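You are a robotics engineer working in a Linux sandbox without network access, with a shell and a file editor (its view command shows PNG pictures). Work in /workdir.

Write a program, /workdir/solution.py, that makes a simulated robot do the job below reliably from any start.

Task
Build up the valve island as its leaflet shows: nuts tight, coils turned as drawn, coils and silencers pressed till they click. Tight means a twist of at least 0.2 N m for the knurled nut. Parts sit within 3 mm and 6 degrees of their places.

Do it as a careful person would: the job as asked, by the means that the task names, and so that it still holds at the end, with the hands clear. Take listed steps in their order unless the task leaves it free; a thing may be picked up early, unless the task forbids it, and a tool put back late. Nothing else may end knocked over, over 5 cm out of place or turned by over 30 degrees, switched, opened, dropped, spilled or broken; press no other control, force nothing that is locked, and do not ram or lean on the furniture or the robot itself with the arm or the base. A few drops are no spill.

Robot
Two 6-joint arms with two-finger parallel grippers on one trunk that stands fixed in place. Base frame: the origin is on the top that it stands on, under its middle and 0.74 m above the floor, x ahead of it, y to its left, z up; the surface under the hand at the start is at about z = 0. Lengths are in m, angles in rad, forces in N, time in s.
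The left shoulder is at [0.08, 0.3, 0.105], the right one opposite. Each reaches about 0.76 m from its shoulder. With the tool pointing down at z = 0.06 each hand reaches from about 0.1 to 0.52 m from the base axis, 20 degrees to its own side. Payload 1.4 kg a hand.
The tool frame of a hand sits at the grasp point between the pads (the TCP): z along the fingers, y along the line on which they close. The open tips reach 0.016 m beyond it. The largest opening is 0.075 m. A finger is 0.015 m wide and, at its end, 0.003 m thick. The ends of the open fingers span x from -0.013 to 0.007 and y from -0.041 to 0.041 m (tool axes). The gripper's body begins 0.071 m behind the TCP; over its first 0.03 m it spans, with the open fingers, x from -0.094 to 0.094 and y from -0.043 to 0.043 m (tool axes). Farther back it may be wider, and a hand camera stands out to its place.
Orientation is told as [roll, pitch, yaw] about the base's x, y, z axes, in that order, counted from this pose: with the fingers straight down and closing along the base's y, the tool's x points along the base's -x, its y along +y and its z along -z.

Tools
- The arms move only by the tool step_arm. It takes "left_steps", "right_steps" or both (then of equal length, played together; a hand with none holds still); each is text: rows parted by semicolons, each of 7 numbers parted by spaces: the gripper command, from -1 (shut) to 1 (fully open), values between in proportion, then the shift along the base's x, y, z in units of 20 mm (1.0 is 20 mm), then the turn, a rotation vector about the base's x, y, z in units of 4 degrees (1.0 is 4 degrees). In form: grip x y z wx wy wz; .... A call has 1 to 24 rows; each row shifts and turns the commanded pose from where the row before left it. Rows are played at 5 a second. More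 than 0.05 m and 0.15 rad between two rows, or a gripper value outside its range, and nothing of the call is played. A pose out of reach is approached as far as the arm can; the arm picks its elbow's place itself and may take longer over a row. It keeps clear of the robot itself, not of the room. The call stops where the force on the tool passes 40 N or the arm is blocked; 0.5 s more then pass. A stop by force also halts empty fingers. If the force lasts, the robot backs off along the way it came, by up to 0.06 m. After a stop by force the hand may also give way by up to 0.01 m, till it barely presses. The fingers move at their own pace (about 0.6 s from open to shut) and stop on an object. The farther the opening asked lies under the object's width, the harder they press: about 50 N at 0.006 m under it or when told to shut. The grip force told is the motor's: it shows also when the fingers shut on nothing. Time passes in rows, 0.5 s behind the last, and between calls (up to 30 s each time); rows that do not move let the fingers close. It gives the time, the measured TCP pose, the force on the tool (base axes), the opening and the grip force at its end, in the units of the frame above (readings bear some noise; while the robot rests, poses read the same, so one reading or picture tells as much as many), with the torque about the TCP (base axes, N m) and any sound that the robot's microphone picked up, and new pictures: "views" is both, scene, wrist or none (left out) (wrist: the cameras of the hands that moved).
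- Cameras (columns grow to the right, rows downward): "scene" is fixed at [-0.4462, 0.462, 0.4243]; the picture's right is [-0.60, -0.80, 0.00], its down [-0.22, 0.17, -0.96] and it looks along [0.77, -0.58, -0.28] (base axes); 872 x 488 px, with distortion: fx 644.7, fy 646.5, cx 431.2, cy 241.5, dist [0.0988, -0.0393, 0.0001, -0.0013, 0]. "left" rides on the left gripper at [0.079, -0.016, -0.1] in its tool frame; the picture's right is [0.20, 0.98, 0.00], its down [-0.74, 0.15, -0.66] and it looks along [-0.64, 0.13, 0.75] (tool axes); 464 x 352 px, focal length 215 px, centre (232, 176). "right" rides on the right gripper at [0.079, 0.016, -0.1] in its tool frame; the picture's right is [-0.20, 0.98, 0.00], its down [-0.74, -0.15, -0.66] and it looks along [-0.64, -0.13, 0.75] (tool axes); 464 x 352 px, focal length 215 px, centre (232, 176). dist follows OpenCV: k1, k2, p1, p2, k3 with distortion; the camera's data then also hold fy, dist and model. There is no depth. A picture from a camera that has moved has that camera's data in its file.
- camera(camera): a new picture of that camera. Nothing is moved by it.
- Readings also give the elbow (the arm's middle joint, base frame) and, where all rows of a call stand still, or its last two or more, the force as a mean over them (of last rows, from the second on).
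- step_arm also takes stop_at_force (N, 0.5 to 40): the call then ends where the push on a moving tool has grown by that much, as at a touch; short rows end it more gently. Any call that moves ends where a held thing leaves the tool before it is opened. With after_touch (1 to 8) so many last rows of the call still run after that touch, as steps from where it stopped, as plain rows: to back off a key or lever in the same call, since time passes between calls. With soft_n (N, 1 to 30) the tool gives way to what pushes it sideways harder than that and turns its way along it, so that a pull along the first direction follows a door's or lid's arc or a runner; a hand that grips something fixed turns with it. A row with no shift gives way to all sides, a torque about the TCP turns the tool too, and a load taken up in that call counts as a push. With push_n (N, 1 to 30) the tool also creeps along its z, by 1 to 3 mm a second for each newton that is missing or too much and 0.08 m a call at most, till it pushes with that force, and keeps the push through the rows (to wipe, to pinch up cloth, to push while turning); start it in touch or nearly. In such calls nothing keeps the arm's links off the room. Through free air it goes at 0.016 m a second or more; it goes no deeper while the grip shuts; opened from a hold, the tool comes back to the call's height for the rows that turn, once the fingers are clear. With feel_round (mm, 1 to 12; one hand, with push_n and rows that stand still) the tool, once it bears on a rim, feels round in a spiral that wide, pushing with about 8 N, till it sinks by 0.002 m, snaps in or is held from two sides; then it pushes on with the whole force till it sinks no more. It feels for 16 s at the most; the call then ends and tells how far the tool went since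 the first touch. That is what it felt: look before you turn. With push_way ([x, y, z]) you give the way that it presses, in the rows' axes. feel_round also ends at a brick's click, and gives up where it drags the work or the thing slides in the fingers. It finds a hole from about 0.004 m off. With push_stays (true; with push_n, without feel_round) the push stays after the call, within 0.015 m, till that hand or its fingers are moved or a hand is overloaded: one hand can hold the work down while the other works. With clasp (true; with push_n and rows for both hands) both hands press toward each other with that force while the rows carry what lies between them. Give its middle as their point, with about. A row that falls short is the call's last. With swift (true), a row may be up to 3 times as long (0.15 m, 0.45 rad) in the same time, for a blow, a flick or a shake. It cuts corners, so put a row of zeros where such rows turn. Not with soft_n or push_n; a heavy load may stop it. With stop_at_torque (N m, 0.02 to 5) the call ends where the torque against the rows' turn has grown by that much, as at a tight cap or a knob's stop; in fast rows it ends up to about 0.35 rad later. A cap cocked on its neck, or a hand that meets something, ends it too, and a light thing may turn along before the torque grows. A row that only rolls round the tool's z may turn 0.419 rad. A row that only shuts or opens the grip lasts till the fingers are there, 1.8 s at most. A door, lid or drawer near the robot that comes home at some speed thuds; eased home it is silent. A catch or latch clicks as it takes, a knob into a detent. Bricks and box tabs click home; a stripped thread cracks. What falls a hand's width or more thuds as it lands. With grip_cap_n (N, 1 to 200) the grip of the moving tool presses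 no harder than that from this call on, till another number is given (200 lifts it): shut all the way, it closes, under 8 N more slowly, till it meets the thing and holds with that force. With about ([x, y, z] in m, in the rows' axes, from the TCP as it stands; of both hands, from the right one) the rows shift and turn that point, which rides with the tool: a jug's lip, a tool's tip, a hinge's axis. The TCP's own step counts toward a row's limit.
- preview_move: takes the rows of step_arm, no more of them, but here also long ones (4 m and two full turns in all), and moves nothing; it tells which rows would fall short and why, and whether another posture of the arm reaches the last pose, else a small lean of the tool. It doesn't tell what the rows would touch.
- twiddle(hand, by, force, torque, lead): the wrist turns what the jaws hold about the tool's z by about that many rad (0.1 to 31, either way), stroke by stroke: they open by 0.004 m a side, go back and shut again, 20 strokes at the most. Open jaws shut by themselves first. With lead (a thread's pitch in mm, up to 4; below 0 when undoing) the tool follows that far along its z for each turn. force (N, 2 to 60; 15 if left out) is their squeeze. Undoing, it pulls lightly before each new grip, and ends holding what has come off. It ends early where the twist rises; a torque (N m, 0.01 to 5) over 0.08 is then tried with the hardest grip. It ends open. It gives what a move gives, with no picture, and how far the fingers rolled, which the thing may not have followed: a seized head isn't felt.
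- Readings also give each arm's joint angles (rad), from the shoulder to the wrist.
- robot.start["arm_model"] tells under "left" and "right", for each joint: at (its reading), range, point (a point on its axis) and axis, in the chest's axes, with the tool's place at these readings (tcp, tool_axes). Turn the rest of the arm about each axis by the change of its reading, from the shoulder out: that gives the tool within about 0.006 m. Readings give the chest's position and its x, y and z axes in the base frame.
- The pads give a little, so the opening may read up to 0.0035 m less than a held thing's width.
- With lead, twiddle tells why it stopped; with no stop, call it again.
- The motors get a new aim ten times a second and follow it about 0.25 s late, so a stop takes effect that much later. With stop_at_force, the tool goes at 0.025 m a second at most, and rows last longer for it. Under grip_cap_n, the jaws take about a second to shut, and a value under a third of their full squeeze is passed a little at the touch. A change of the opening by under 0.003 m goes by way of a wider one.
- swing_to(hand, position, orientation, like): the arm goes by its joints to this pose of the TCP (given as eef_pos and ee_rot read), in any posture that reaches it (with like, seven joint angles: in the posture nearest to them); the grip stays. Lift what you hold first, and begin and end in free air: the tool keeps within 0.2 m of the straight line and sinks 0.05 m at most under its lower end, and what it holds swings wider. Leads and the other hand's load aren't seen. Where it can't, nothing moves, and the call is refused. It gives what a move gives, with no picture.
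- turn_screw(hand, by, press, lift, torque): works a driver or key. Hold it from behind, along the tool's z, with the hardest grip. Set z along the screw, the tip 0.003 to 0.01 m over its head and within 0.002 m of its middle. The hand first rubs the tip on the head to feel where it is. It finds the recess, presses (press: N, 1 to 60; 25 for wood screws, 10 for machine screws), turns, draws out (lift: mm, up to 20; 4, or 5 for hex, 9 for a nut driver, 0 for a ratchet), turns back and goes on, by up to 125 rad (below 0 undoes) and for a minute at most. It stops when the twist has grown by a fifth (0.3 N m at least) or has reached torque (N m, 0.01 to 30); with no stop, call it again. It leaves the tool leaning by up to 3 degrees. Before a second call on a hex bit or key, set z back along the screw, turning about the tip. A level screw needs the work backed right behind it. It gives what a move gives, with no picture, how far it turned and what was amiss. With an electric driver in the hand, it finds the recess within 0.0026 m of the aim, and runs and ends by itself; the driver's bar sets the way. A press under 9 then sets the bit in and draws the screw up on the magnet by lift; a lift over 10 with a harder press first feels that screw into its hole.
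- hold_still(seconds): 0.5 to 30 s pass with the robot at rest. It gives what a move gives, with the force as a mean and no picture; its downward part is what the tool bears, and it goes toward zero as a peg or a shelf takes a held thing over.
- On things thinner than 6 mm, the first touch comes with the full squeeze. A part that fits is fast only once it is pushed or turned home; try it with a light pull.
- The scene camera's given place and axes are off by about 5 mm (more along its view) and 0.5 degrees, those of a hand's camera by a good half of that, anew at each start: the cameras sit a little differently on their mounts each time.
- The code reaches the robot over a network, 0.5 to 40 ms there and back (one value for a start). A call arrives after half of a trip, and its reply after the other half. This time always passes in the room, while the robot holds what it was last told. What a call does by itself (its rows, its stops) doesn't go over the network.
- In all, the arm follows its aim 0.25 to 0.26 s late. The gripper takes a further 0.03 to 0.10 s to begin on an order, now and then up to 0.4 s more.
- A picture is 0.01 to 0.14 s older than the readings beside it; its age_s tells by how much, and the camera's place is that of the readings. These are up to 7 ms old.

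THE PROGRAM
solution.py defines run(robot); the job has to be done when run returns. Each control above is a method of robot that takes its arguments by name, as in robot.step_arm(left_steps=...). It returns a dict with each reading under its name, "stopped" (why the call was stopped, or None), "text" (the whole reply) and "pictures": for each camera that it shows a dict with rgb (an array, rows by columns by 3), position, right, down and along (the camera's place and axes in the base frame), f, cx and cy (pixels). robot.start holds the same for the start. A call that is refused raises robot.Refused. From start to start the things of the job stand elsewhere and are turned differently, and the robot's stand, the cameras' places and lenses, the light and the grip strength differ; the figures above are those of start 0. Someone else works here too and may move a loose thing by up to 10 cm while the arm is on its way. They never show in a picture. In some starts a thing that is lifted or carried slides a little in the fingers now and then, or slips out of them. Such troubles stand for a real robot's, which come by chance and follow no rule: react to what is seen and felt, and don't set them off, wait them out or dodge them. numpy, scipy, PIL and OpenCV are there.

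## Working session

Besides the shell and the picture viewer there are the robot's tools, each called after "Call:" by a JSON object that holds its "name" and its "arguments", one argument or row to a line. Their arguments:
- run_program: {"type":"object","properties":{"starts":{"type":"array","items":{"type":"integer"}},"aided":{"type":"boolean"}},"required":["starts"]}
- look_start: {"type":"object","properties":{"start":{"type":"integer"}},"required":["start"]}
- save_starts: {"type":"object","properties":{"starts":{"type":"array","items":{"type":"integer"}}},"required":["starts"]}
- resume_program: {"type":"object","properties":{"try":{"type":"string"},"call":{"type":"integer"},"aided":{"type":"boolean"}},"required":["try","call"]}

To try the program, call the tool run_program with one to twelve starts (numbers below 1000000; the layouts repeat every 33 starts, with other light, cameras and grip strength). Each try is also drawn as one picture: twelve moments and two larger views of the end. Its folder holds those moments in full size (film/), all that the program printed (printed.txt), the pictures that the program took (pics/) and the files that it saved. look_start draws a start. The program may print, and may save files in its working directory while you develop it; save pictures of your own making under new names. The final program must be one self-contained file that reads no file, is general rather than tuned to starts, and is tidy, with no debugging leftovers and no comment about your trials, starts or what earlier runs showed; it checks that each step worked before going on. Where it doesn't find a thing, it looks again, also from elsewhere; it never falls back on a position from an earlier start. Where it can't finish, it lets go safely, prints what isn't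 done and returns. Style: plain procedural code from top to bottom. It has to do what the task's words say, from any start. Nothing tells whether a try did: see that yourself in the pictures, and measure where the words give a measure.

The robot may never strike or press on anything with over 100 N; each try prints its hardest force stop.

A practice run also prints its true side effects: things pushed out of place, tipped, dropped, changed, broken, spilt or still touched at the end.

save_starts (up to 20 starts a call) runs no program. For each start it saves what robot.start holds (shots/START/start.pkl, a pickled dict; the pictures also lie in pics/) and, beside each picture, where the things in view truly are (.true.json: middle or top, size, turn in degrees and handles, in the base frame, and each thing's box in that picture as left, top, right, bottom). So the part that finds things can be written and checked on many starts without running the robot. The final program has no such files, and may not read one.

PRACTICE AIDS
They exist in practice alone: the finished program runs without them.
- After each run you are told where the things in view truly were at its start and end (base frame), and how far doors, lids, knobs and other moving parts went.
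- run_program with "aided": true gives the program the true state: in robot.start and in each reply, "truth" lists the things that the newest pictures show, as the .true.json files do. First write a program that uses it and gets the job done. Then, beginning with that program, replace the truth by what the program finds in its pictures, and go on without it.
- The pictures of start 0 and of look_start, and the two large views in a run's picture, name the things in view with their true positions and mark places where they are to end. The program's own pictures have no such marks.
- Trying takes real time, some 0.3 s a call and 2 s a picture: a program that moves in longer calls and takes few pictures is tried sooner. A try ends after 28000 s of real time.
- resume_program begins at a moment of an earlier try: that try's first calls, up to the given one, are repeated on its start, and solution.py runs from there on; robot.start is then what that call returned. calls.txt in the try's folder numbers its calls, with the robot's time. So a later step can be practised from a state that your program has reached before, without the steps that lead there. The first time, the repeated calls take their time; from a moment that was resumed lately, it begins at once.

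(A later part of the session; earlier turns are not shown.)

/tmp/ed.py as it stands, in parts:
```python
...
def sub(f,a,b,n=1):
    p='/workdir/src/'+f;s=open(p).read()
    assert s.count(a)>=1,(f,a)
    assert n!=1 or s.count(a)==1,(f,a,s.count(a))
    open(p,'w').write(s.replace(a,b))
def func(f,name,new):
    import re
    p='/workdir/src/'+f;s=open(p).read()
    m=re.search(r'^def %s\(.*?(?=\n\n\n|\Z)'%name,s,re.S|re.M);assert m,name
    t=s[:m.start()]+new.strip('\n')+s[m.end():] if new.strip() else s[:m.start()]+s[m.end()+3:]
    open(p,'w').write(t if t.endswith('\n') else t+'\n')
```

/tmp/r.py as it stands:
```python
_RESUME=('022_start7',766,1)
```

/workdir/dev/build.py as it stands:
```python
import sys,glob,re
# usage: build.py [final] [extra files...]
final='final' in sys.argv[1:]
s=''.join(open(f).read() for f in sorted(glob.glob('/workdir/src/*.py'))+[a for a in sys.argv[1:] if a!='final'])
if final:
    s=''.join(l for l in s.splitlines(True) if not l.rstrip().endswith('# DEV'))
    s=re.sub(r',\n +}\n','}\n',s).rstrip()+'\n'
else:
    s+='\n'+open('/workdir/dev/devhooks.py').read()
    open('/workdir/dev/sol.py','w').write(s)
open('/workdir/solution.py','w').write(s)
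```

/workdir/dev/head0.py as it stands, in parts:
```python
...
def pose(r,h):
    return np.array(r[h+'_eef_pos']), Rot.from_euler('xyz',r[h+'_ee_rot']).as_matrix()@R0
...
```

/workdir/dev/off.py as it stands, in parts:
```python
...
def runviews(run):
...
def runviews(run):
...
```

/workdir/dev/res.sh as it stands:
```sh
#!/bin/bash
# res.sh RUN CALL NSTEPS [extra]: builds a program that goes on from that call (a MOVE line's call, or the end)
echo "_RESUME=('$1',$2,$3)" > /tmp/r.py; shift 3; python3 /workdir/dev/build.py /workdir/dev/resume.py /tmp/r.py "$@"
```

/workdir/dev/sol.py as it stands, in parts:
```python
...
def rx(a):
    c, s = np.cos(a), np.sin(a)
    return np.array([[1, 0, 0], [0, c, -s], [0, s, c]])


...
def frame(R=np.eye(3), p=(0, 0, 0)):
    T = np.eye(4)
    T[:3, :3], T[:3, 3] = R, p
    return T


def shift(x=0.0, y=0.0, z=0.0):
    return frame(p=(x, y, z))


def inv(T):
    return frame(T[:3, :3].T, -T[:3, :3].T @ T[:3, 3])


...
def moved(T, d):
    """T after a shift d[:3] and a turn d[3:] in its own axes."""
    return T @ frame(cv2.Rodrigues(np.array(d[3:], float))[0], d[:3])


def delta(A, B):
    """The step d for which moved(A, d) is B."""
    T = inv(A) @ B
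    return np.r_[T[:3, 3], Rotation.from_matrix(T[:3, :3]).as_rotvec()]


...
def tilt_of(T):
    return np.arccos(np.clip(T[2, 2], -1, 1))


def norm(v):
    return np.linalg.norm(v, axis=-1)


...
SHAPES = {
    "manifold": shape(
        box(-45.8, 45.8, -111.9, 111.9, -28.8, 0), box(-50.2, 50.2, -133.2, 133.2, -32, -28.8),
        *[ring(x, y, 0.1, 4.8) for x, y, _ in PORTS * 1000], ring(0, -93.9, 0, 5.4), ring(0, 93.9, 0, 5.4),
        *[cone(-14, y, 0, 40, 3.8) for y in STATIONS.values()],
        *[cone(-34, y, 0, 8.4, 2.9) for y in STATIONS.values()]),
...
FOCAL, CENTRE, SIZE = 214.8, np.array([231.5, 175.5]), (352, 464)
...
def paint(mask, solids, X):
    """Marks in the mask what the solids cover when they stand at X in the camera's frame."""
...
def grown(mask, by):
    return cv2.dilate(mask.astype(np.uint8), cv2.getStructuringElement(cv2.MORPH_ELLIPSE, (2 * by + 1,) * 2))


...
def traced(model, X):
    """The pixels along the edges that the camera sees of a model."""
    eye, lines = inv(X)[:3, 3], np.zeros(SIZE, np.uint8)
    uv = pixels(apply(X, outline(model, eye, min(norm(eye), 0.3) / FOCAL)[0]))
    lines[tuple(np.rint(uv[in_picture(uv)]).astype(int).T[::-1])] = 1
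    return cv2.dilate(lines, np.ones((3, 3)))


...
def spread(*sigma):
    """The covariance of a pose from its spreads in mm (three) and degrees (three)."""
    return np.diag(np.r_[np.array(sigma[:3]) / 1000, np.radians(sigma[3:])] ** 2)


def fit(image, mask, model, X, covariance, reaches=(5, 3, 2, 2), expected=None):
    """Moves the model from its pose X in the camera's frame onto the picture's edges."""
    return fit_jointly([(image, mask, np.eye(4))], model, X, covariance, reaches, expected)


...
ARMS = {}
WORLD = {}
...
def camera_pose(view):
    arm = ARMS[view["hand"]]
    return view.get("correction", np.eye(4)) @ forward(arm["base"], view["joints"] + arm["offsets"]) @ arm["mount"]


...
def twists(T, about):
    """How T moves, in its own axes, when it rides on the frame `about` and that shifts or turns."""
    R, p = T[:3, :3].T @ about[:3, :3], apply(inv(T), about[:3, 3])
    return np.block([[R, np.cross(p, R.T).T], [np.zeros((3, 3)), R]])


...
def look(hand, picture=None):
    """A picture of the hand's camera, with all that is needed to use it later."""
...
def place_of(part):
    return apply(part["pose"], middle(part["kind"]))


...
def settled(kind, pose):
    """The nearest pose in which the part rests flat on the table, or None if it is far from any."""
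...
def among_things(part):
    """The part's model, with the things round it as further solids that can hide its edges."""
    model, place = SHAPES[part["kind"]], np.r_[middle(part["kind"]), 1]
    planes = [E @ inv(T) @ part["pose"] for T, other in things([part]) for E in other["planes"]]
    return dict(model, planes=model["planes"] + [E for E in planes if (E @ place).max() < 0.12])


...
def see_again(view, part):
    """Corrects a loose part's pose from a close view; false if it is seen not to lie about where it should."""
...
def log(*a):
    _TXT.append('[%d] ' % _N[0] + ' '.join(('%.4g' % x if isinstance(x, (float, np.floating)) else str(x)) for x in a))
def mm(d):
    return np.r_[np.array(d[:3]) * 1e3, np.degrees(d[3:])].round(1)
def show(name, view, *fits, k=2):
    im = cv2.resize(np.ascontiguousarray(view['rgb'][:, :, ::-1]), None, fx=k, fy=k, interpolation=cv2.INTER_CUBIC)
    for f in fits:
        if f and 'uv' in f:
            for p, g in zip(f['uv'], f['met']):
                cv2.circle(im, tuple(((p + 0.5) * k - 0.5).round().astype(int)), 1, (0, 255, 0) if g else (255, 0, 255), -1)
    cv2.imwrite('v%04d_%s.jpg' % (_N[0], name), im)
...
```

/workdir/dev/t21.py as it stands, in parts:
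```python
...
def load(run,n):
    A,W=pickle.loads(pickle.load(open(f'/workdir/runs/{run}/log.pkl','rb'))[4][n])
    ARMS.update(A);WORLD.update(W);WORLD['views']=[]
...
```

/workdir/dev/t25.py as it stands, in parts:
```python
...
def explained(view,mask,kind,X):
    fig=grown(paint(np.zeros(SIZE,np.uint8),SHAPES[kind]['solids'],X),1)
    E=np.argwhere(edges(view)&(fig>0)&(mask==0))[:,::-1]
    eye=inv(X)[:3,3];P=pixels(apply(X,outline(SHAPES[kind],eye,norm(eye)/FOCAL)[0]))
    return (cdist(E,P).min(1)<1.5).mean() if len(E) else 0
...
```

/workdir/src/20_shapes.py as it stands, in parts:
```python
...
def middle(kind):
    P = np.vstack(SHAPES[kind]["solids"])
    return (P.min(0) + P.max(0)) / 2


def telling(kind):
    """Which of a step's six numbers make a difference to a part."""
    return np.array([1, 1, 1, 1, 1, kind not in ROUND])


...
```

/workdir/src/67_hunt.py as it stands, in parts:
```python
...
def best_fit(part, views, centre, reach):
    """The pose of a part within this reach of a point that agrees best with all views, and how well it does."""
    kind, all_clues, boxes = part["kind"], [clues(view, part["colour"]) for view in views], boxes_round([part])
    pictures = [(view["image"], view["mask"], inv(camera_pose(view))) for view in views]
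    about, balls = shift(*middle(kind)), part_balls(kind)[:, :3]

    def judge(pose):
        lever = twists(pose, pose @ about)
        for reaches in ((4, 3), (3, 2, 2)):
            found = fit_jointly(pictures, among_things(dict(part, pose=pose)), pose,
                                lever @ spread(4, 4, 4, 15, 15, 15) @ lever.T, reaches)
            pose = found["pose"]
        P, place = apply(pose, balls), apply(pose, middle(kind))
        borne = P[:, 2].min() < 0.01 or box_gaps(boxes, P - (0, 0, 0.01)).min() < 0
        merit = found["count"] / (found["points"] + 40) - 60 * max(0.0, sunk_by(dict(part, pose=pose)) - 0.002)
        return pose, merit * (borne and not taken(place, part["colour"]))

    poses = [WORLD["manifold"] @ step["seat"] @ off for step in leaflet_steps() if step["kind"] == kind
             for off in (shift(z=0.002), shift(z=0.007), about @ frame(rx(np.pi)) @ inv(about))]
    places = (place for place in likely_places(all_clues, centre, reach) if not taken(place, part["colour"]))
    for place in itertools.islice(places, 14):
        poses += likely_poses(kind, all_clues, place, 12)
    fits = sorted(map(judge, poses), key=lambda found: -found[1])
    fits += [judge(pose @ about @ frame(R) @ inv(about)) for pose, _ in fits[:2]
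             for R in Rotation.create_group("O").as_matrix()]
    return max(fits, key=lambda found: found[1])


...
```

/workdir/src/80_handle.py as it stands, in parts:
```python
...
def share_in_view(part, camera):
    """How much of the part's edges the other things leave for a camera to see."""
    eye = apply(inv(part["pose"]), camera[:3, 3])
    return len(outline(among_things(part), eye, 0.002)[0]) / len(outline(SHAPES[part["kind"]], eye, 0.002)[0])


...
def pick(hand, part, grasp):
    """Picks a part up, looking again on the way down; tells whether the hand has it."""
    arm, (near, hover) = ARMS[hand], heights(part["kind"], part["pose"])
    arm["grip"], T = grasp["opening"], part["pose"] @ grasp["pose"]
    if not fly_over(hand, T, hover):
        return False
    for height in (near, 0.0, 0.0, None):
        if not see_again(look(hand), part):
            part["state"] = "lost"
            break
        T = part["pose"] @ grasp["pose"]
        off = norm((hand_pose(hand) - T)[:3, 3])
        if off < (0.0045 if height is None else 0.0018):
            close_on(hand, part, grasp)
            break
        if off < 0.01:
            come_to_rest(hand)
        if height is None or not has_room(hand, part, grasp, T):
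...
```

```bash
cd /workdir && cat dev/off.py; cat src/60_look.py | sed -n 1,75p; cat src/65_find.py; ls runs/028_start12/pics | head -5
```

```text
import pickle,sys
import sol
from sol import *
import dv
def views(run):
    st,lg,V=dv.load(run)
    class R: start=st
    begin(R);W=[]
    for v in V:
        note(v['r']);W.append(look(v['h'],v))
    for h in SIDE: calibrate_mount(h,[w for w in W if w['hand']==h and w['width']>0.07][:8])
    for w in W: w['mask']=gripper_mask(w['hand'],w['width'])
    s=[t for t in st['truth'] if t['name']=='silencer stand'][0]['centre']
    return st,W,shift(s[0]-0.075,s[1]-0.225,0.032)
import glob
def runviews(run):
    st,L,A,W,S=pickle.load(open(f'/workdir/runs/{run}/log.pkl','rb'))
    ARMS.update(A);WORLD.update(W)
    for h in SIDE: ARMS[h].setdefault('base',BASES[h])
    files=sorted((f for f in glob.glob(f'/workdir/runs/{run}/pics/*.png') if '/000_' not in f),key=lambda f:int(f.split('/')[-1].split('_')[0]));V={};note(st)
    for n,name,kw,r in L:
        if 'left_eef_pos' in r: note(r)
        if name=='camera':
            f=files.pop(0)
            if kw['camera'] in SIDE: V[n]=look(kw['camera'],{'rgb':cv2.imread(f)[:,:,::-1]});V[n]['truth']=r.get('truth')
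    return st,V

class Lazy(dict):
    def __getitem__(s,n):
        r,h,f,t=dict.__getitem__(s,n);note(r)
        v=look(h,{'rgb':cv2.imread(f)[:,:,::-1]});v['truth']=t
        return v
    def items(s): return ((n,s[n]) for n in s)
    def truth(s,n): return dict.__getitem__(s,n)[3]
def runviews(run):
    st,L,A,W,S=pickle.load(open(f'/workdir/runs/{run}/log.pkl','rb'))
    ARMS.update(A);WORLD.update(W)
    files=sorted((f for f in glob.glob(f'/workdir/runs/{run}/pics/*.png') if '/000_' not in f),key=lambda f:int(f.split('/')[-1].split('_')[0]));V=Lazy();last=st
    for n,name,kw,r in L:
        if 'left_eef_pos' in r: last=r
        if name=='camera':
            f=files.pop(0)
            if kw['camera'] in SIDE: V[n]=(last,kw['camera'],f,r.get('truth'))
    return st,V
# ---------------------------------------------------------------- looking round

TABLE_TONE = np.array([-0.31, 0.0], np.float32)


def tones(rgb):
    """Red and blue against green, as logarithms."""
    level = np.log(cv2.GaussianBlur(np.asarray(rgb, np.float32), (0, 0), 0.9) + 6)
    return level[..., ::2] - level[..., 1:2]


def balance_colours(hand, rgb):
    """Finds a camera's colour cast from the grey gripper and the table."""
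    tone = tones(rgb)
    off = tone - TABLE_TONE
    table = norm(off - np.median(tone[300:340, 120:340], axis=(0, 1))) < 0.15
    ARMS[hand]["cast"] = np.median(off[table], axis=0) if table.any() else np.zeros(2, np.float32)


def look(hand, picture=None):
    """A picture of the hand's camera, with all that is needed to use it later."""
    rgb = (picture or WORLD["robot"].camera(camera=hand)["pictures"][hand])["rgb"]
    rgb = np.ascontiguousarray(rgb, np.uint8)
    arm = ARMS[hand]
    if "cast" not in arm:
        balance_colours(hand, rgb)
    view = {"hand": hand, "rgb": rgb, "image": cv2.GaussianBlur(rgb.astype(np.float32), (0, 0), 0.6),
            "joints": arm["joints"], "width": arm["width"], "tone": tones(rgb) - arm["cast"], "correction": np.eye(4)}
    into, robot = inv(camera_pose(view)), np.zeros(SIZE, np.uint8)
    own = arm_balls(hand, links(arm["base"], joints(hand)))
    for ball in placed(into, np.vstack([POLE, whole_arm(OTHER[hand]), *own])):
        if ball[2] > 0.02:
            cv2.circle(robot, pixels(ball[:3]).astype(int).tolist(), int((ball[3] + 0.003) * FOCAL / ball[2]), 1, -1)
    view["mask"] = gripper_mask(hand, arm["width"]) | robot
    table, green = (norm(view["tone"] - TABLE_TONE) < 0.15) & (view["mask"] == 0), view["image"][..., 1]
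    view["light"] = green / (np.median(green[table]) if table.any() else 100)
    view["table"] = (table & (view["light"] > 0.38)).astype(np.uint8)
    view["colours"] = colours(view)
    view["edges"] = cv2.Canny(view["image"].round().astype(np.uint8), 20, 45, L2gradient=True) > 0
    return view


def in_sight(camera, mask, P, far):
    """Which points a camera sees from near enough and steeply enough, and their pixels."""
    Q = apply(inv(camera), P)
    uv, distance = pixels(Q), norm(Q)
    seen = in_picture(uv, 6) & (distance < far) & (camera[2, 3] - P[..., 2] > 0.45 * distance)
    return seen & (sample(mask, uv) == 0), uv


def footprint(T, solids, margin):
    """The cells of the map that lie under the solids or near them."""
    cells = (apply(T, np.vstack(solids))[:, 1::-1] - GRID[0, 0, 1::-1]) / CELL
    under = cv2.fillConvexPoly(np.zeros(GRID.shape[:2], np.uint8), cv2.convexHull(np.rint(cells).astype(np.int32)), 1)
    return grown(under, round(margin / CELL)) > 0


def map_table():
    """Maps where bare table was seen. Wide stretches without any may hold something tall, and the arms keep off."""
    bare, looks = np.zeros(GRID.shape[:2], bool), np.zeros(GRID.shape[:2])
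    for view in WORLD["views"]:
        camera = camera_pose(view)
        seen, uv = in_sight(camera, view["mask"], GRID, 0.6)
        bare |= seen & (sample(cv2.erode(view["table"], np.ones((5, 5), np.uint8)), uv) > 0)
        looks += in_sight(camera, grown(view["mask"], 10), GRID, 0.45)[0] * view["fresh"]
    known = bare | (GRID[..., 0] < 0.33) & (np.abs(GRID[..., 1]) < 0.39) | (norm(np.abs(GRID) - (0, 0.3, 0)) < 0.16)
    for T, model in things():
        known |= footprint(T, model["solids"], 0.04)
    wide = grown(cv2.distanceTransform((~known).astype(np.uint8), cv2.DIST_L2, 5) > 9, 13) & ~known
    inside, outside = (cv2.distanceTransform(cells, cv2.DIST_L2, 5) for cells in (wide, 1 - wide))
    WORLD.update(bare=bare, looks=looks, open=(outside - inside) * CELL)


def go_and_look(hand, merit, least):
    """Looks from the posture whose camera pose has the most merit, if that is worth it."""
# ---------------------------------------------------------------- finding the leaflet and the parts

def find_leaflet():
    """Finds the leaflet's board from the notch that its foot leaves in the bare table, then from its edges."""
    bare, guesses = WORLD["bare"].astype(np.float32), []
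    around = np.stack(np.meshgrid(*[np.arange(-32, 33) * CELL] * 2, indexing="ij"), -1)
    for yaw in yaw_of(WORLD["manifold"]) + np.radians(np.arange(-40, 41)):
        x, y = np.moveaxis(around @ rz(yaw)[:2, :2], -1, 0)
        beyond = np.maximum(-x, np.abs(y) - 0.21)
        kernel = np.sign(beyond) * (np.abs(beyond) < 0.03) * (x < 0.12)
        match = cv2.filter2D(bare, -1, kernel / (kernel > 0).sum())
        guesses.append((match.max(), frame(rz(yaw), GRID.reshape(-1, 3)[match.argmax()])))
    match, foot = max(guesses, key=lambda guess: guess[0])
    fits = [(view, fit(view["image"], view["mask"], SHAPES["leaflet"], inv(camera_pose(view)) @ foot @ LEAFLET_LEAN,
                       spread(4, 4, 2, 0.4, 0.4, 0.8), (6, 4, 3, 2))) for view in WORLD["views"]]
    steps = [delta(foot, camera_pose(view) @ f["pose"] @ inv(LEAFLET_LEAN))
             for view, f in fits if f["score"] > 0.7 and f["count"] > 80]
    log('leaflet', match, foot[:2, 3], np.degrees(yaw_of(foot)), len(steps))  # DEV
    if match > 0.6 and len(steps) > 3:
        WORLD["leaflet"] = moved(foot, np.median(steps, axis=0) * (1, 1, 0, 0, 0, 1)) @ LEAFLET_LEAN


def colours(view):
    """For each colour of the parts, the pixels that have it."""
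    red, blue = np.moveaxis(view["tone"], -1, 0)
    out = {"blue": blue > 0.25, "yellow": blue < -0.28, "red": (red > 0.2) & (blue >= -0.28)}
    dark = view["light"] < 0.55 * cv2.morphologyEx(view["light"].clip(0, 1.2), cv2.MORPH_CLOSE, np.ones((81, 81)))
    gaudy = cv2.morphologyEx(sum(out.values()).astype(np.uint8), cv2.MORPH_OPEN, np.ones((3, 3)))
    out["grey"] = ((norm(view["tone"] - TABLE_TONE) > 0.15) | dark) & (grown(gaudy, 2) == 0)
    return {colour: cv2.morphologyEx(found.astype(np.uint8), cv2.MORPH_CLOSE, np.ones((5, 5)))
            for colour, found in out.items()}


def covered(view, but):
    """The pixels where the robot or a known thing is in the picture."""
    into, mask = inv(camera_pose(view)), np.zeros(SIZE, np.uint8)
    for T, model in things(but):
        paint(mask, (SHAPES["leaflet"] if model is LEAFLET_STAND else model)["solids"], into @ T)
    return grown(mask, 3) | view["mask"]


def place_of(part):
    return apply(part["pose"], middle(part["kind"]))


def taken(place, colour):
    """Whether a part of this colour is already known to be at this place."""
    return any(norm(place_of(part) - place) < 0.02 for part in WORLD["parts"]
               if part["state"] in ("loose", "placed") and part["colour"] == colour)


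def settled(kind, pose):
    """The nearest pose in which the part rests flat on the table, or None if it is far from any."""
    for lying in (lying @ spin for lying in RESTS[kind] for spin in spins(kind)):
        flat = pose @ inv(lying)
        if tilt_of(flat) < 0.1 and abs(flat[2, 3]) < 0.01:
            return frame(rz(yaw_of(flat)), apply(pose, middle(kind)) * (1, 1, 0)) @ lying
    return None


def fit_lying(view, mask, part, slack, reaches):
    """Fits a part that lies about where it is thought to.

    Gives a find: the part's pose, how sure that is, and a weight that falls with edges that the part can't explain.
    """
    camera, kind = camera_pose(view), part["kind"]
    lever = twists(part["pose"], shift(*place_of(part)))
    turn = 0.01 if kind in ROUND and abs(part["pose"][2, 2]) > 0.9 else 2 * slack
    found = fit(view["image"], mask, SHAPES[kind], inv(camera) @ part["pose"],
                lever @ spread(slack, slack, 1.5, 0.4, 0.4, turn) @ lever.T, reaches)
    figure = paint(np.zeros(SIZE, np.uint8), SHAPES[kind]["solids"], found["pose"])
    inside, outside = (view["colours"][part["colour"]][(area > 0) & (mask == 0)]
                       for area in (figure, grown(figure, 5) - grown(figure, 2)))
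    likeness = inside.sum() / (len(inside) + 1) - outside.sum() / (len(outside) + 1)
    sure = found["score"] * np.clip(likeness / 0.6, 0, 1) * min(1, found["seen"] / 0.7)
    own = traced(SHAPES[kind], found["pose"])[view["edges"] & (grown(figure, 1) > mask)]
    return {"kind": kind, "colour": part["colour"], "pose": camera @ found["pose"], "sure": sure,
            "weight": (max(0.0, sure - 0.3) * (own.sum() + 1) / (len(own) + 1)) ** 2 * np.sqrt(found["count"])}


def lay_over(view, mask, blob, kind, pose):
    """Shifts a part over the table till its figure lies on the blob. Gives how well they agree, and the pose."""
    camera, goal = camera_pose(view), cv2.moments(blob)
    for _ in range(2):
        figure = paint(np.zeros(SIZE, np.uint8), SHAPES[kind]["solids"], inv(camera) @ pose) & ~mask
        uv = np.array([(m["m10"], m["m01"]) / np.float64(m["m00"] + 1e-6) for m in (goal, cv2.moments(figure))])
        there, here = on_plane(camera, uv, apply(pose, middle(kind))[2])
        pose = shift(*(there - here)) @ pose
    return cv2.countNonZero(figure & blob) / cv2.countNonZero(figure | blob), pose


def spot(view, mask, wanted, fallen):
    """The finds of the wanted parts in a view; with `fallen`, also of those that don't stand upright."""
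    camera, finds = camera_pose(view), []
    for colour, kind in sorted({(part["colour"], part["kind"]) for part in wanted}):
        count, labels, stats, centres = cv2.connectedComponentsWithStats(view["colours"][colour] & ~mask)
        places = on_plane(camera, np.nan_to_num(centres), middle(kind)[2])
        near = in_sight(camera, np.zeros(SIZE, np.uint8), places, 0.48)[0]
        for label in (k for k in range(1, count) if near[k] and stats[k, 4] > 30):
            blob, place = (labels == label).astype(np.uint8), shift(*places[label, :2])
            size = paint(np.zeros(SIZE, np.uint8), SHAPES[kind]["solids"], inv(camera) @ place).sum()
            for lying in RESTS[kind][:None if fallen else 1] if 0.3 * size < stats[label, 4] < 2.8 * size else ():
                guesses = [lay_over(view, mask, blob, kind, place @ frame(rz(yaw)) @ lying) for yaw in yaws(kind, lying)]
                fits = [fit_lying(view, mask, {"kind": kind, "colour": colour, "pose": pose}, 5, (5, 3, 2, 2))
                        for overlap, pose in sorted(guesses, key=lambda g: -g[0])[:8 if fallen else 4] if overlap > 0.4]
                finds += sorted((f for f in fits if f["sure"] > 0.4), key=lambda f: -f["weight"])[:1 + fallen]
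    return finds


def yaws(kind, lying):
    """The turns about the vertical that make a difference for a part that lies so."""
    return [0.0] if kind in ROUND and abs(lying[2, 2]) > 0.9 else np.radians(np.arange(0, 360, 15))


def apart(kind, A, B):
    """How far two poses of a part are from each other, with its turn counted at 3 cm from its middle."""
    axes = [2] if kind in ROUND else [0, 2]
    return norm((A - B)[:3] @ np.r_[middle(kind), 1]) + 0.03 * norm((A - B)[:3, axes].T).max()


def gather(views, wanted, fallen):
    """Tries each different find of any view in all views that show its place. Gives them, the weightiest first."""
    masks = [covered(view, [part for part in WORLD["parts"] if part["state"] == "loose"]) for view in views]
    finds, out = [find for view, mask in zip(views, masks) for find in spot(view, mask, wanted, fallen)], []
    for find in sorted(finds, key=lambda find: -find["weight"]):
        if not any(alike(find, other) and apart(find["kind"], find["pose"], other["pose"]) < 0.015 for other in out):
            weights = [fit_lying(view, mask, find, 5, (6, 4, 3, 2, 2))["weight"] for view, mask in zip(views, masks)
                       if in_sight(camera_pose(view), view["mask"], place_of(find)[None], 0.48)[0][0]]
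            out.append(dict(find, weight=max(find["weight"], sum(weights))))
    return sorted(out, key=lambda find: -find["weight"])


def take_stock(views, fallen):
    """Gives each part whose place isn't known the surest find of its sort that is not another part."""
    lost = [part for part in WORLD["parts"] if part["state"] == "lost"]
    for find in gather(views, lost, fallen):
        part = next((part for part in lost if part["state"] == "lost" and alike(part, find)), None)
        if part and not taken(place_of(find), find["colour"]) and find["weight"] > 0.9 and find["sure"] > 0.58:
            part.update(state="loose", pose=find["pose"])
            log('FOUND', part['colour'], part['kind'], place_of(part) * 1e3, 'tilt', np.degrees(tilt_of(part['pose'])), find['weight'], find['sure'])  # DEV


def alike(a, b):
    return (a["kind"], a["colour"]) == (b["kind"], b["colour"])


000_left.json
000_left.png
000_right.json
000_right.png
000_scene.json
```

```bash
cd /workdir && python3 dev/build.py && cd dev && cat > t45.py <<'E'
from off import *
import re,sys
np.set_printoptions(precision=2,suppress=True,linewidth=200)
import sol
sol.show=lambda *a,**k:None
def fitat(view,part):
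    kind, camera, model = part["kind"], camera_pose(view), among_things(part)
    flat, ray = settled(kind, part["pose"]), place_of(part) - camera[:3, 3]
    expected, rock = (part["pose"], 3.0) if flat is None else (flat, 0.5)
    lever = twists(expected, shift(*place_of(part)))
    covariance = lever @ spread(8, 8, 3, rock, rock, 10) @ lever.T
    starts = [(shift(*(by * ray)), (4, 3, 2, 2)) for by in (0, -0.03, 0.03)]
    starts += [(shift(x, y), (7, 5, 3, 2, 2)) for x in (-0.006, 0, 0.006) for y in (-0.006, 0, 0.006)]
    f= max((fit(view["image"], view["mask"], model, inv(camera) @ start @ part["pose"], covariance, reaches,
                     inv(camera) @ expected) for start, reaches in starts), key=lambda f: f["count"] / (f["points"] + 10))
    figure = paint(np.zeros(SIZE, np.uint8), SHAPES[kind]["solids"], f["pose"])
    own = traced(SHAPES[kind], f["pose"])[view["edges"] & (grown(figure, 1) > view['mask'])]
    f['own']=(own.sum() + 1) / (len(own) + 1);f['dz']=(camera@f['pose']@shift(0,0,.008)-expected@shift(0,0,.008))[2,3]
    return f
FL=shift(z=.016)@frame(rx(np.pi));tiles=[]
for run in sorted(glob.glob('/workdir/runs/02[2-8]_*')):
    name=run.split('/')[-1]
    try: txt=open(run+'/log.txt').read()
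    except: continue
    if not glob.glob(run+'/pics/0[1-9]*.png'): continue
    st,V=runviews(name);S=pickle.load(open(run+'/log.pkl','rb'))[4]
    ag=[int(x) for x in re.findall(r'\[(\d+)\]   again nut',txt)];mv=[int(x) for x in re.findall(r'\[(\d+)\] MOVE',txt)]
    for m in re.finditer(r'\[(\d+)\] MOVE nut .* from \[(.*?)\]',txt):
        n=int(m.group(1));at=np.array(m.group(2).split(),float)/1e3
        if n>1500 or n not in S: continue
        A,W=pickle.loads(S[n]);ARMS.update(A);WORLD.update(W)
        part=min((p for p in WORLD['parts'] if p['kind']=='nut' and p['pose'] is not None),key=lambda p:norm(place_of(p)-at))
        nxt=min([k for k in mv if k>n]+[9999]);out=[];row=[]
        if sys.argv[1]=='odd' and tilt_of(part['pose'])<.1 and n not in(548,): continue
        if sys.argv[1]=='up' and (tilt_of(part['pose'])>.1 or n%4): continue
        for k in [k for k in ag if n<k<nxt and k in V]:
            v=V[k];a=fitat(v,part);b=fitat(v,dict(part,pose=part['pose']@FL))
            out.append('%.2f/%.2f(%.2f/%.2f)'%(a['score'],b['score'],a['own'],b['own']))
            t=min((t for t in v['truth'] if t['name'].endswith('nut')),key=lambda t:norm(t['centre']-at))
            see_again(v,part)
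        if out: print(name,n,'tilt %.0f'%np.degrees(tilt_of(part['pose'])),'true',t['tilt'],*out,flush=True)
E
export OMP_NUM_THREADS=1; (timeout 500 python3 t45.py odd > /tmp/o.txt 2>&1 & timeout 500 python3 t45.py up > /tmp/u.txt 2>&1; wait); head -40 /tmp/o.txt; echo; head -30 /tmp/u.txt
```

```text
022_start18 432 tilt 180 true 180 0.66/0.80(0.80/0.54) 0.70/0.80(0.66/0.51) 0.69/0.74(0.66/0.54) 0.69/0.68(0.74/0.57)
022_start18 452 tilt 90 true 90 0.89/0.45(0.75/0.70) 0.78/0.55(0.87/0.88) 0.83/0.72(0.56/0.62) 0.84/0.80(0.56/0.69)
022_start18 464 tilt 90 true 90 0.82/0.58(0.75/0.72) 0.84/0.52(0.72/0.77)
027_start3 442 tilt 39 true 40 0.80/0.68(0.74/0.74) 0.81/0.55(0.66/0.64) 0.80/0.56(0.61/0.58)
028_start11 545 tilt 90 true 90 0.81/0.50(0.80/0.72) 0.78/0.56(0.80/0.75) 0.74/0.55(0.72/0.75) 0.77/0.50(0.71/0.66)
028_start12 278 tilt 177 true 180 0.73/0.80(0.88/0.65) 0.72/0.69(0.85/0.56) 0.69/0.67(0.85/0.56) 0.71/0.78(0.84/0.51)
028_start12 482 tilt 180 true 180 0.63/0.71(0.94/0.64) 0.61/0.66(0.90/0.65) 0.67/0.47(0.93/0.59) 0.67/0.50(0.88/0.60)
028_start12 504 tilt 90 true 90 0.36/0.33(0.54/0.78)
028_start12 526 tilt 90 true 90 0.75/0.67(0.56/0.81) 0.70/0.69(0.54/0.85) 0.73/0.86(0.53/0.86) 0.75/0.90(0.55/0.90)
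028_start12 548 tilt 0 true 180 0.76/0.74(0.69/0.94) 0.70/0.67(0.60/0.87) 0.72/0.71(0.56/0.78)
028_start33 495 tilt 90 true 90 0.73/0.49(0.65/0.62) 0.85/0.58(0.64/0.59) 0.89/0.60(0.57/0.57)
028_start33 515 tilt 90 true 90 0.81/0.49(0.74/0.74) 0.74/0.52(0.78/0.76) 0.96/0.52(0.69/0.79) 0.64/0.49(0.81/0.79)
028_start33 735 tilt 90 true 0 0.63/0.58(0.85/0.94)

022_start14 200 tilt 0 true 0 0.93/0.56(0.80/0.85) 0.80/0.50(0.88/0.83) 0.83/0.44(0.94/0.94) 0.83/0.41(0.92/0.96)
022_start15 272 tilt 0 true 0 0.85/0.52(0.82/0.93) 0.83/0.59(0.60/0.74) 0.82/0.52(0.76/0.80)
022_start16 192 tilt 0 true 0 0.89/0.62(0.90/0.89) 0.78/0.42(0.84/0.80) 0.86/0.52(0.84/0.78)
022_start18 408 tilt 0 true 0 0.85/0.58(0.78/0.89) 0.81/0.54(0.61/0.73) 0.87/0.49(0.86/0.76)
022_start19 424 tilt 0 true 0 0.85/0.58(0.84/0.83) 0.74/0.39(0.85/0.80) 0.80/0.41(0.84/0.82)
022_start37 192 tilt 0 true 0 0.77/0.48(0.82/0.89) 0.69/0.45(0.76/0.82) 0.72/0.43(0.72/0.70) 0.77/0.52(0.67/0.70)
022_start37 376 tilt 0 true 0 0.90/0.72(1.00/1.00) 0.88/0.75(0.81/0.89) 0.80/0.61(0.77/0.88) 0.82/0.72(0.72/0.84)
022_start7 348 tilt 0 true 0 0.73/0.48(0.96/0.96) 0.83/0.63(0.73/0.81) 0.85/0.50(0.87/0.83)
022_start9 976 tilt 0 true 0 0.78/0.50(0.86/0.83) 0.78/0.52(0.75/0.71) 0.74/0.65(0.73/0.74) 0.79/0.75(0.89/0.87)
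027_start1 560 tilt 0 true 0 0.77/0.56(0.78/0.91) 0.78/0.50(0.87/0.93) 0.90/0.62(0.77/0.82)
027_start2 356 tilt 0 true 0 0.90/0.44(0.90/0.90) 0.90/0.50(0.87/0.76) 0.72/0.41(0.84/0.56)
027_start2 576 tilt 0 true 0 0.79/0.49(0.88/0.88) 0.85/0.47(0.89/0.81) 0.84/0.43(0.85/0.79)
027_start3 268 tilt 0 true 0 0.80/0.50(0.73/0.88) 0.72/0.44(0.81/0.86) 0.82/0.52(0.79/0.81)
027_start6 436 tilt 0 true 0 0.88/0.45(0.90/0.89) 0.91/0.52(0.81/0.81) 0.94/0.56(0.89/0.94) 0.95/0.56(0.97/0.94)
027_start6 668 tilt 0 true 0 0.77/0.56(0.91/0.89) 0.84/0.46(0.87/0.82) 0.86/0.51(0.82/0.75)
028_start10 312 tilt 0 true 0 0.77/0.47(1.00/0.92) 0.74/0.46(0.79/0.77) 0.74/0.53(0.70/0.73) 0.73/0.49(0.74/0.80)
028_start12 548 tilt 0 true 180 0.76/0.74(0.69/0.94) 0.70/0.67(0.60/0.87) 0.72/0.71(0.56/0.78)
028_start14 272 tilt 0 true 0 0.80/0.46(0.85/0.86) 0.78/0.45(0.75/0.76) 0.86/0.56(0.74/0.71) 0.81/0.52(0.77/0.72)
028_start33 472 tilt 0 true 0 0.94/0.58(0.95/0.94) 0.85/0.54(0.82/0.81) 0.76/0.44(0.77/0.76) 0.75/0.42(0.90/0.83)
028_start33 884 tilt 0 true 0 0.68/0.42(0.75/0.87) 0.73/0.42(0.75/0.87) 0.85/0.50(0.72/0.90) 0.90/0.51(0.73/0.77)
```

```bash
cd /workdir/dev && cat > /tmp/e.py <<'E'
from ed import *
sub('65_find.py','''def fit_lying(view''','''def explained(view, mask, kind, X):
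    """The share of the edges within a part's figure that are its own, when it lies at X in the camera's frame."""
    figure = paint(np.zeros(SIZE, np.uint8), SHAPES[kind]["solids"], X)
    own = traced(SHAPES[kind], X)[view["edges"] & (grown(figure, 1) > mask)]
    return (own.sum() + 1) / (len(own) + 1)


def fit_lying(view''')
sub('65_find.py','''    own = traced(SHAPES[kind], found["pose"])[view["edges"] & (grown(figure, 1) > mask)]
''','')
sub('65_find.py','''* (own.sum() + 1) / (len(own) + 1)) ** 2 *''','''* explained(view, mask, kind, found["pose"])) ** 2 *''')
func('80_handle.py','see_again','''
def fit_near(view, part):
    """Fits a part that lies within a centimetre of its recorded pose. Its weight tells how well it suits the view."""
    kind, camera, model = part["kind"], camera_pose(view), among_things(part)
    flat, ray = settled(kind, part["pose"]), place_of(part) - camera[:3, 3]
    expected, rock = (part["pose"], 3.0) if flat is None else (flat, 0.5)
    lever = twists(expected, shift(*place_of(part)))
    covariance = lever @ spread(8, 8, 3, rock, rock, 10) @ lever.T
    starts = [(shift(*(by * ray)), (4, 3, 2, 2)) for by in (0, -0.03, 0.03)]
    starts += [(shift(x, y), (7, 5, 3, 2, 2)) for x in (-0.006, 0, 0.006) for y in (-0.006, 0, 0.006)]
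    found = max((fit(view["image"], view["mask"], model, inv(camera) @ start @ part["pose"], covariance, reaches,
                     inv(camera) @ expected) for start, reaches in starts), key=lambda f: f["count"] / (f["points"] + 10))
    return dict(found, weight=(found["score"] - 0.3) * explained(view, view["mask"], kind, found["pose"]))


def see_again(view, part):
    """Corrects the record of a loose part from a close view; tells whether it lies about as it was thought to."""
    kind, camera = part["kind"], camera_pose(view)
    if share_in_view(part, camera) < 0.5:
        log('  again hidden')  # DEV
        return True
    found = fit_near(view, part)
    log('  again', kind, mm(delta(part['pose'], camera @ found['pose'])), 'score', found['score'], 'seen', found['seen']); show('again', view, found)  # DEV
    if kind == "nut":
        other = fit_near(view, dict(part, pose=part["pose"] @ upside_down(kind)))
        if other["score"] > 0.6 and other["weight"] > 1.25 * found["weight"]:
            log('  NOTE flipped', other['weight'], found['weight'])  # DEV
            part["pose"] = camera @ other["pose"]
            return False
    if found["score"] < 0.45 or found["count"] < 20:
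        part["state"] = "lost"
        return False
    part["pose"] = moved(part["pose"], delta(part["pose"], camera @ found["pose"]) * telling(kind))
    return True
''')
sub('80_handle.py','''        if not see_again(look(hand), part):
            part["state"] = "lost"
            break''','''        if not see_again(look(hand), part):
            break''')
sub('20_shapes.py','''def telling(kind):''','''def upside_down(kind):
    return shift(*middle(kind)) @ frame(rx(np.pi)) @ shift(*-middle(kind))


def telling(kind):''')
sub('67_hunt.py','about @ frame(rx(np.pi)) @ inv(about))]','upside_down(kind))]')
E
PYTHONPATH=. python3 /tmp/e.py; grep -n "see_again" ../src/*.py; cat resume.py; ./res.sh 028_start12 526 6; cat ../src/70_plan.py
```

```text
../src/80_handle.py:30:def see_again(view, part):
../src/80_handle.py:141:        if not see_again(look(hand), part):


def run(robot):
    import pickle
    st, L, A, W, S = pickle.load(open('/workdir/runs/%s/log.pkl' % _RESUME[0], 'rb'))
    if _RESUME[1] in S: A, W = pickle.loads(S[_RESUME[1]])
    ARMS.update(A); WORLD.update(W); WORLD['robot'] = robot; WORLD['views'] = []
    for k, v in (('popped', False),): WORLD.setdefault(k, v)
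    _bare = WORLD['bare']; _map = map_table
    def _m():
        o = WORLD['open']; _map(); WORLD['bare'] |= _bare; WORLD['open'] = o
    globals()['map_table'] = _m
    note([r for n, _, _, r in L if n <= _RESUME[1] and 'left_eef_pos' in r][-1])
    steps = [s for s in leaflet_steps() if not any(p['state'] == 'placed' and np.allclose(p['seat'], s['seat'], atol=0.002) for p in WORLD['parts'])][:_RESUME[2]]
    while steps and install(steps[0]):
        steps.pop(0)
    if _RESUME[2] > 10:
        for _ in range(2):
            inspect()
            if not open_steps() or not all(install(s) for s in open_steps()): break
    print('left', [s['name'] for s in steps])
# ---------------------------------------------------------------- choosing grasps

PINCH = shift(-0.002, 0, 0.008)
MOST_LEAN = np.radians(61)
TOLL = {"valve": 2.0, "nut": 2.0, "coil": 2.0, "silencer": 4.0}
MOST_TIP = {"valve": 0.4, "nut": 0.27, "coil": 0.4, "silencer": 0.01}
ENTRY = {"valve": 0.040, "nut": 0.012, "coil": 0.0235, "silencer": 0.011}


def grasps(centre, width, turns, cost=0.0, gape=18, leans=np.arange(-180, 180, 7.5)):
    """Poses of the hand that pinch a part at this point (mm), along the y axes of the turns."""
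    return [{"pose": frame(R @ ry(lean), np.array(centre) / 1000) @ PINCH, "width": width / 1000,
             "slack": 0.004, "opening": (width + gape) / 1000, "cost": cost} for R in turns for lean in np.radians(leans)]


def spares_part(kind, grasp):
    """Whether the hand, as it closes, meets the part with nothing but its pads."""
    balls = placed(grasp["pose"], np.vstack([hand_balls(hand, width) for hand in SIDE
                                             for width in (grasp["width"] + 0.01, grasp["opening"])]))
    return all(((balls[:, :3] @ E[:, :3].T + E[:, 3]).max(1) - balls[:, 3]).min() > 0.003
               for E in SHAPES[kind]["planes"])


ACROSS, ALONG, UPRIGHT = [np.eye(3), rz(np.pi)], [rz(QUARTER), rz(-QUARTER)], [rx(QUARTER), rx(-QUARTER)]
ALL_ROUND = [rz(a) for a in np.radians(np.arange(0, 360, 30))]
GRASPS = {kind: [grasp for grasp in options if spares_part(kind, grasp)] for kind, options in {
    "valve": [*grasps((-10, 0, 16), 28, ACROSS), *grasps((14, 0, 16), 28, ACROSS, 0.5, 12),
              *grasps((2, 0, 14), 27.7, UPRIGHT), *grasps((28, 0, 42.5), 9.8, ALONG, 1.5),
              *grasps((28, 0, 42.5), 9.8, ALL_ROUND, 2.0, 18, (-45, -20, -5))],
    "nut": [*grasps((0, 0, 11.5), 26, ACROSS[:1]), *grasps((0, 0, 14), 26, ACROSS[:1], 0.5, 10),
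            *grasps((0, 0, 7), 26, ACROSS[:1], 0.2), *grasps((0, 0, 3), 26, ACROSS[:1], 0.4),
            *grasps((0, 0, 8), 15.8, UPRIGHT, 0.4)],
    "coil": [*grasps((0, 0, 16), 27.8, ACROSS), *grasps((0, 0, 13), 27.8, ACROSS, 0.4, 12),
             *grasps((8, 0, 13), 45.7, ALONG, 0.7), *grasps((0, 0, 13), 25.8, UPRIGHT, 0.4)],
    "silencer": [*grasps((0, 0, 29), 16, ACROSS[:1]),
                 *[grasp for x in (-5, 5) for grasp in grasps((x, 0, 30), 16, ACROSS[:1], 0.6, 12, range(-125, 130, 5))]],
}.items()}


def heights(kind, pose):
    """How far a part at this pose must be lifted straight up, and how far before it is carried off."""
    return (ENTRY[kind] + 0.008, ENTRY[kind] + 0.028) if on_island(pose) else (0.025, 0.065)


def on_island(pose):
    return np.all(np.abs(apply(inv(WORLD["manifold"]), pose[:3, 3])[:2]) < (0.048, 0.114))


def above(hand, T, height):
    """A pose about this high over T: farther out by the arm's foot, drawn in or leaning more where it can't reach."""
    inward = (BASES[hand] - T[:3, 3])[:2]
    steps = (0, 0.015, 0.03, 0.045, 0.06) if norm(inward) > 0.25 else [min(0.0, norm(inward) - 0.14)]
    poses = [shift(*(by * inward / norm(inward)), height) @ T for by in steps]
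    eased = forward(ARMS[hand]["base"], posture(hand, poses[0]).clip(JOINT_LOW + 0.11, JOINT_HIGH - 0.11))
    return next((pose for pose in poses if leeway(hand, pose) > 0.025), eased)


def elbow_room(space, T, near, hover, least=0.004):
    """The least clearance of the arm on its way down to T; below zero also where the arm would not go there."""
    hand = space["hand"]
    poses = np.array([above(hand, T, hover), shift(z=near) @ T, shift(z=near / 2) @ T, T])
    if leeway(hand, poses).min() < 0.005:
        return -1.0
    gap = min(clearance(space, q) for q in posture(hand, poses))
    by_the_body = T[0, 3] < 0.21 and abs(T[1, 3]) < 0.52
    return min(gap, berth(hand, poses, space["opening"])) if gap > least and by_the_body else gap


def grasp_room(hand, part, grasp):
    return room(hand, grasp["opening"], [part], -0.02, ARMS[OTHER[hand]]["parked"])


def spins(kind):
    """The turns about its own axis that leave a part the same."""
    return np.array([frame(rz(a)) for a in np.radians(np.arange(0, 360 if kind in ROUND else 1, 10))])


def grasp_costs(kind, poses, lift):
    """How awkward each grasp is for a part at each pose, by pose, hand, grasp and spin."""
    spun, balls = poses[:, None] @ spins(kind), hand_balls("left", 0.03).copy()
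    balls[:, 3] += 0.004 * (balls[:, 2] > 0.04)
    costs = np.full((len(poses), 2, len(GRASPS[kind]), spun.shape[1]), np.inf, np.float32)
    for g, grasp in enumerate(GRASPS[kind]):
        up = spun[:, :, 2] @ grasp["pose"]
        fits = (up[..., 2] > np.cos(MOST_LEAN)) & (np.abs(up[..., 1]) < 0.14)
        fits[fits] = (up[fits][:, ::2] @ balls[:, ::2].T - balls[:, 3]).min(1) + up[fits][:, 3] > 0.0005
        for h, hand in enumerate(SIDE if fits.any() else ()):
            T = spun[fits] @ grasp["pose"]
            spare = np.minimum(leeway(hand, T), leeway(hand, shift(z=lift) @ T))
            cost = grasp["cost"] + 5 * (1 - T[:, 2, 2]) + 0.03 / spare.clip(0.01)
            costs[:, h, g][fits] = np.where(spare > 0.02, cost, np.inf)
    return costs


def headroom(part):
    """How far a part on the table stays from other things when it is lifted straight up past the island's top."""
    P = apply(part["pose"], part_balls(part["kind"])[:, :3])
    return box_gaps(boxes_round([part]), np.vstack([P + (0, 0, 0.05), P + (0, 0, 0.065)])).min()


def can_pick(part):
    kind, hands = part["kind"], list(SIDE)
    near, hover = heights(kind, part["pose"])
    costs = grasp_costs(kind, part["pose"][None], near)[0]
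    return any(elbow_room(grasp_room(hands[h], part, GRASPS[kind][g]),
                          part["pose"] @ spins(kind)[s] @ GRASPS[kind][g]["pose"], near, hover) > 0.008
               for h, g, s in np.argwhere(costs < 1.5))


def stopovers(part):
    """Poses on free table at which the part could be set down, to be gripped anew."""
    free = WORLD["bare"] & ~footprint(WORLD["manifold"], SHAPES["manifold"]["solids"][:1], 0.03)
    for T, model in things([part]):
        free &= ~footprint(T, model["solids"], CELL)
    gap = cv2.distanceTransform(free.astype(np.uint8), cv2.DIST_L2, 5) * CELL
    places = GRID[(gap > (0.055 if part["kind"] == "valve" else 0.035)) & (GRID[..., 0] > 0.1)
                  & (norm(GRID - (0.06, 0, 0)) < 0.52)]
    if not len(places):
        return []
    chance, rests = WORLD["chance"], RESTS[part["kind"]][:1 if tilt_of(part["pose"]) < 0.3 else None]
    rests = [lying for lying in rests if apply(lying, middle(part["kind"]))[2] < 0.03]
    return [frame(rz(chance.uniform(-np.pi, np.pi)), place) @ rests[k % len(rests)]
            for k, place in enumerate(chance.choice(places, 400 if part["kind"] in ROUND else 1500))]


def tipping_costs(kind):
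    """A part may be let go a little aslant and tip onto its face. What it costs to so end one grasp as another."""
    pinches = np.array([grasp["pose"] @ inv(PINCH) for grasp in GRASPS[kind]])
    apart = norm(np.moveaxis(pinches[:, None] - pinches, -2, -1))
    allowed = (apart[..., 1] + apart[..., 3] < 1e-6) & (apart[..., 2] < MOST_TIP[kind])
    return np.where(np.kron(np.eye(2), allowed), np.tile(0.5 * apart[..., 2] + 4 * apart[..., 2] ** 2, (2, 2)), np.inf)


def cheapest_chain(costs, tipping, goals, toll):
    """The cheapest way from pose 0 to a goal, given the costs by pose and grasp. Pose 1 is the seat.

    Each move is told as the pose and grasp with which it begins and those with which it ends.
    """
    to_go, choices, every = np.where(goals, 0, np.inf).astype(np.float32), [], np.arange(costs.shape[1])
    for _ in range(4):
        onward = costs + to_go[:, None]
        at_seat, onward[1] = onward[1].copy(), np.inf
        on_table = tipping + onward.min(0)
        seated, release = at_seat <= on_table.min(1), on_table.argmin(1)
        total = costs + np.minimum(at_seat, on_table.min(1)) + toll
        choices.append((total.argmin(1), np.where(seated, 1, onward.argmin(0)[release]), np.where(seated, every, release)))
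        to_go = np.minimum(to_go, total.min(1))
    chain, at = [], 0
    for grasp_at, goal_of, release_of in reversed(choices):
        if not goals[at]:
            g = grasp_at[at]
            chain.append(((at, g), (goal_of[g], release_of[g])))
            at = goal_of[g]
    return to_go[0], chain


def failures(hand, T, failed):
    """How many of the failed attempts were made by this hand at about this pose."""
    return sum(h == hand and np.linalg.norm((T - F) * (0.7, 0.7, 0.7, 20)) < 0.4 for h, F in failed)


def cramp(part, pose, hand, grasp, at_start, at_seat):
    """What it costs that the hand has little room for this grasp, can't see the part, or has failed with one like it."""
    T = pose @ grasp["pose"]
    gap = elbow_room(grasp_room(hand, part, grasp), T, *heights(part["kind"], pose)) + 0.008 * at_seat
    if gap <= 0.004 + 0.006 * at_seat:
        return np.inf
    blind = at_start and share_in_view(part, shift(z=0.025) @ T @ ARMS[hand]["mount"]) < 0.65
    return failures(hand, T, WORLD["failed"]) + 2.5 * blind + max(0.0, 0.006 / (gap - 0.002) - 0.6)


def plan(part, seat, between_poses=()):
    """The first move of the best way to bring a part to its seat, by way of these poses if need be; else None.

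    With no seat, it is the best move to any of these poses.
    """
    kind, turns = part["kind"], spins(part["kind"])
    poses = np.array([part["pose"], WORLD["manifold"] @ (np.eye(4) if seat is None else seat), *between_poses])
    goals = np.arange(len(poses)) > 1 if seat is None else np.arange(len(poses)) == 1
    costs = grasp_costs(kind, poses, heights(kind, poses[0])[0])
    costs[1] = 2 * grasp_costs(kind, poses[1:2], heights(kind, poses[1])[0])[0]
    costs = costs.reshape(len(poses), -1, len(turns))
    useful = np.isfinite(costs).any(axis=(0, 2))
    options = list(itertools.compress(itertools.product(SIDE, GRASPS[kind]), useful))
    costs, tipping, checked = costs[:, useful], tipping_costs(kind)[np.ix_(useful, useful)].astype(np.float32), set()
    least = costs.min(2)
    for _ in range(2000 if options else 0):
        total, chain = cheapest_chain(least, tipping, goals, TOLL[kind])
        if not np.isfinite(total):
            break
        ends = [(p, g, costs[p, g].argmin()) for move in chain for p, g in move]
        if checked.issuperset(ends):
            (_, g, s), (p, release, t) = ends[:2]
            (hand, grasp), goal = options[g], poses[p] @ turns[t]
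            return {"part": part, "hand": hand, "grasp": grasp, "start": poses[0] @ turns[s], "rest": goal,
                    "goal": goal @ options[release][1]["pose"] @ inv(grasp["pose"]), "last": p == 1, "cost": total}
        for p, g, s in set(ends) - checked:
            costs[p, g, s] += cramp(part, poses[p] @ turns[s], *options[g], at_start=p == 0, at_seat=p == 1)
            least[p, g] = costs[p, g].min()
        checked.update(ends)
    return None


def next_move(parts, seat):
    """The move to begin with, for whichever of these parts gets to the seat most easily."""
    moves = list(filter(None, (plan(part, seat) for part in parts)))
    if all(move["cost"] > 2 * TOLL[move["part"]["kind"]] + 0.6 for move in moves):
        moves += filter(None, (plan(part, seat, stopovers(part)) for part in parts))
    return min(moves or filter(None, map(odd_move, parts)), key=lambda move: move["cost"], default=None)
```

```bash
cd /workdir && dev/res.sh 028_start12 526 1
```

```text
(no output)
```

Call:
{"name": "resume_program", "arguments": {
  "try": "028_start12",
  "call": 526,
  "aided": true
}}

```text
start 12: the program ran to its end; ended at 1706 s after 346 calls; force stops 0; side effects: none; picture: runs/029_start12/film.png
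truly, at the start (base frame, m): blue valve middle [0.119, 0.585, 0.026], turned -168.0 degrees; yellow valve middle [0.312, 0.642, 0.026], turned 9.0 degrees; red valve middle [0.196, 0.487, 0.026], turned -153.0 degrees; knurled nut middle [0.199, 0.081, 0.008], turned 176.0 degrees; solenoid coil middle [0.311, 0.006, 0.013], turned 158.0 degrees; knurled nut middle [0.203, -0.079, 0.008], turned -29.0 degrees; solenoid coil middle [0.392, 0.12, 0.013], turned -111.0 degrees; knurled nut middle [0.412, 0.302, 0.008], turned 131.0 degrees; solenoid coil middle [0.392, -0.06, 0.013], turned -129.0 degrees; silencer middle [0.293, 0.498, 0.022], turned 121.0 degrees; silencer middle [0.191, 0.369, 0.022], turned -113.0 degrees; leaflet middle [0.603, 0.186, 0.133], turned -79.0 degrees; silencer stand middle [0.365, 0.505, 0.009], turned -90.0 degrees
truly, at the end (base frame, m): blue valve middle [0.29, 0.331, 0.058], turned -89.0 degrees; yellow valve middle [0.29, 0.28, 0.058], turned -90.0 degrees; red valve middle [0.29, 0.23, 0.058], turned -90.0 degrees; knurled nut middle [0.3, 0.097, 0.008], turned 138.0 degrees; solenoid coil middle [0.311, 0.006, 0.013], turned 158.0 degrees; knurled nut middle [0.276, 0.28, 0.068], turned -95.0 degrees; solenoid coil middle [0.392, 0.12, 0.013], turned -111.0 degrees; knurled nut middle [0.276, 0.33, 0.068], turned -153.0 degrees; solenoid coil middle [0.392, -0.06, 0.013], turned -129.0 degrees; silencer middle [0.293, 0.498, 0.022], turned 121.0 degrees; silencer middle [0.191, 0.369, 0.022], turned -113.0 degrees; leaflet middle [0.603, 0.186, 0.133], turned -79.0 degrees; silencer stand middle [0.365, 0.505, 0.009], turned -90.0 degrees
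left ['nut of the red valve']
```

```bash
cd /workdir && dev/res.sh 028_start12 747 1
```

```text
(no output)
```

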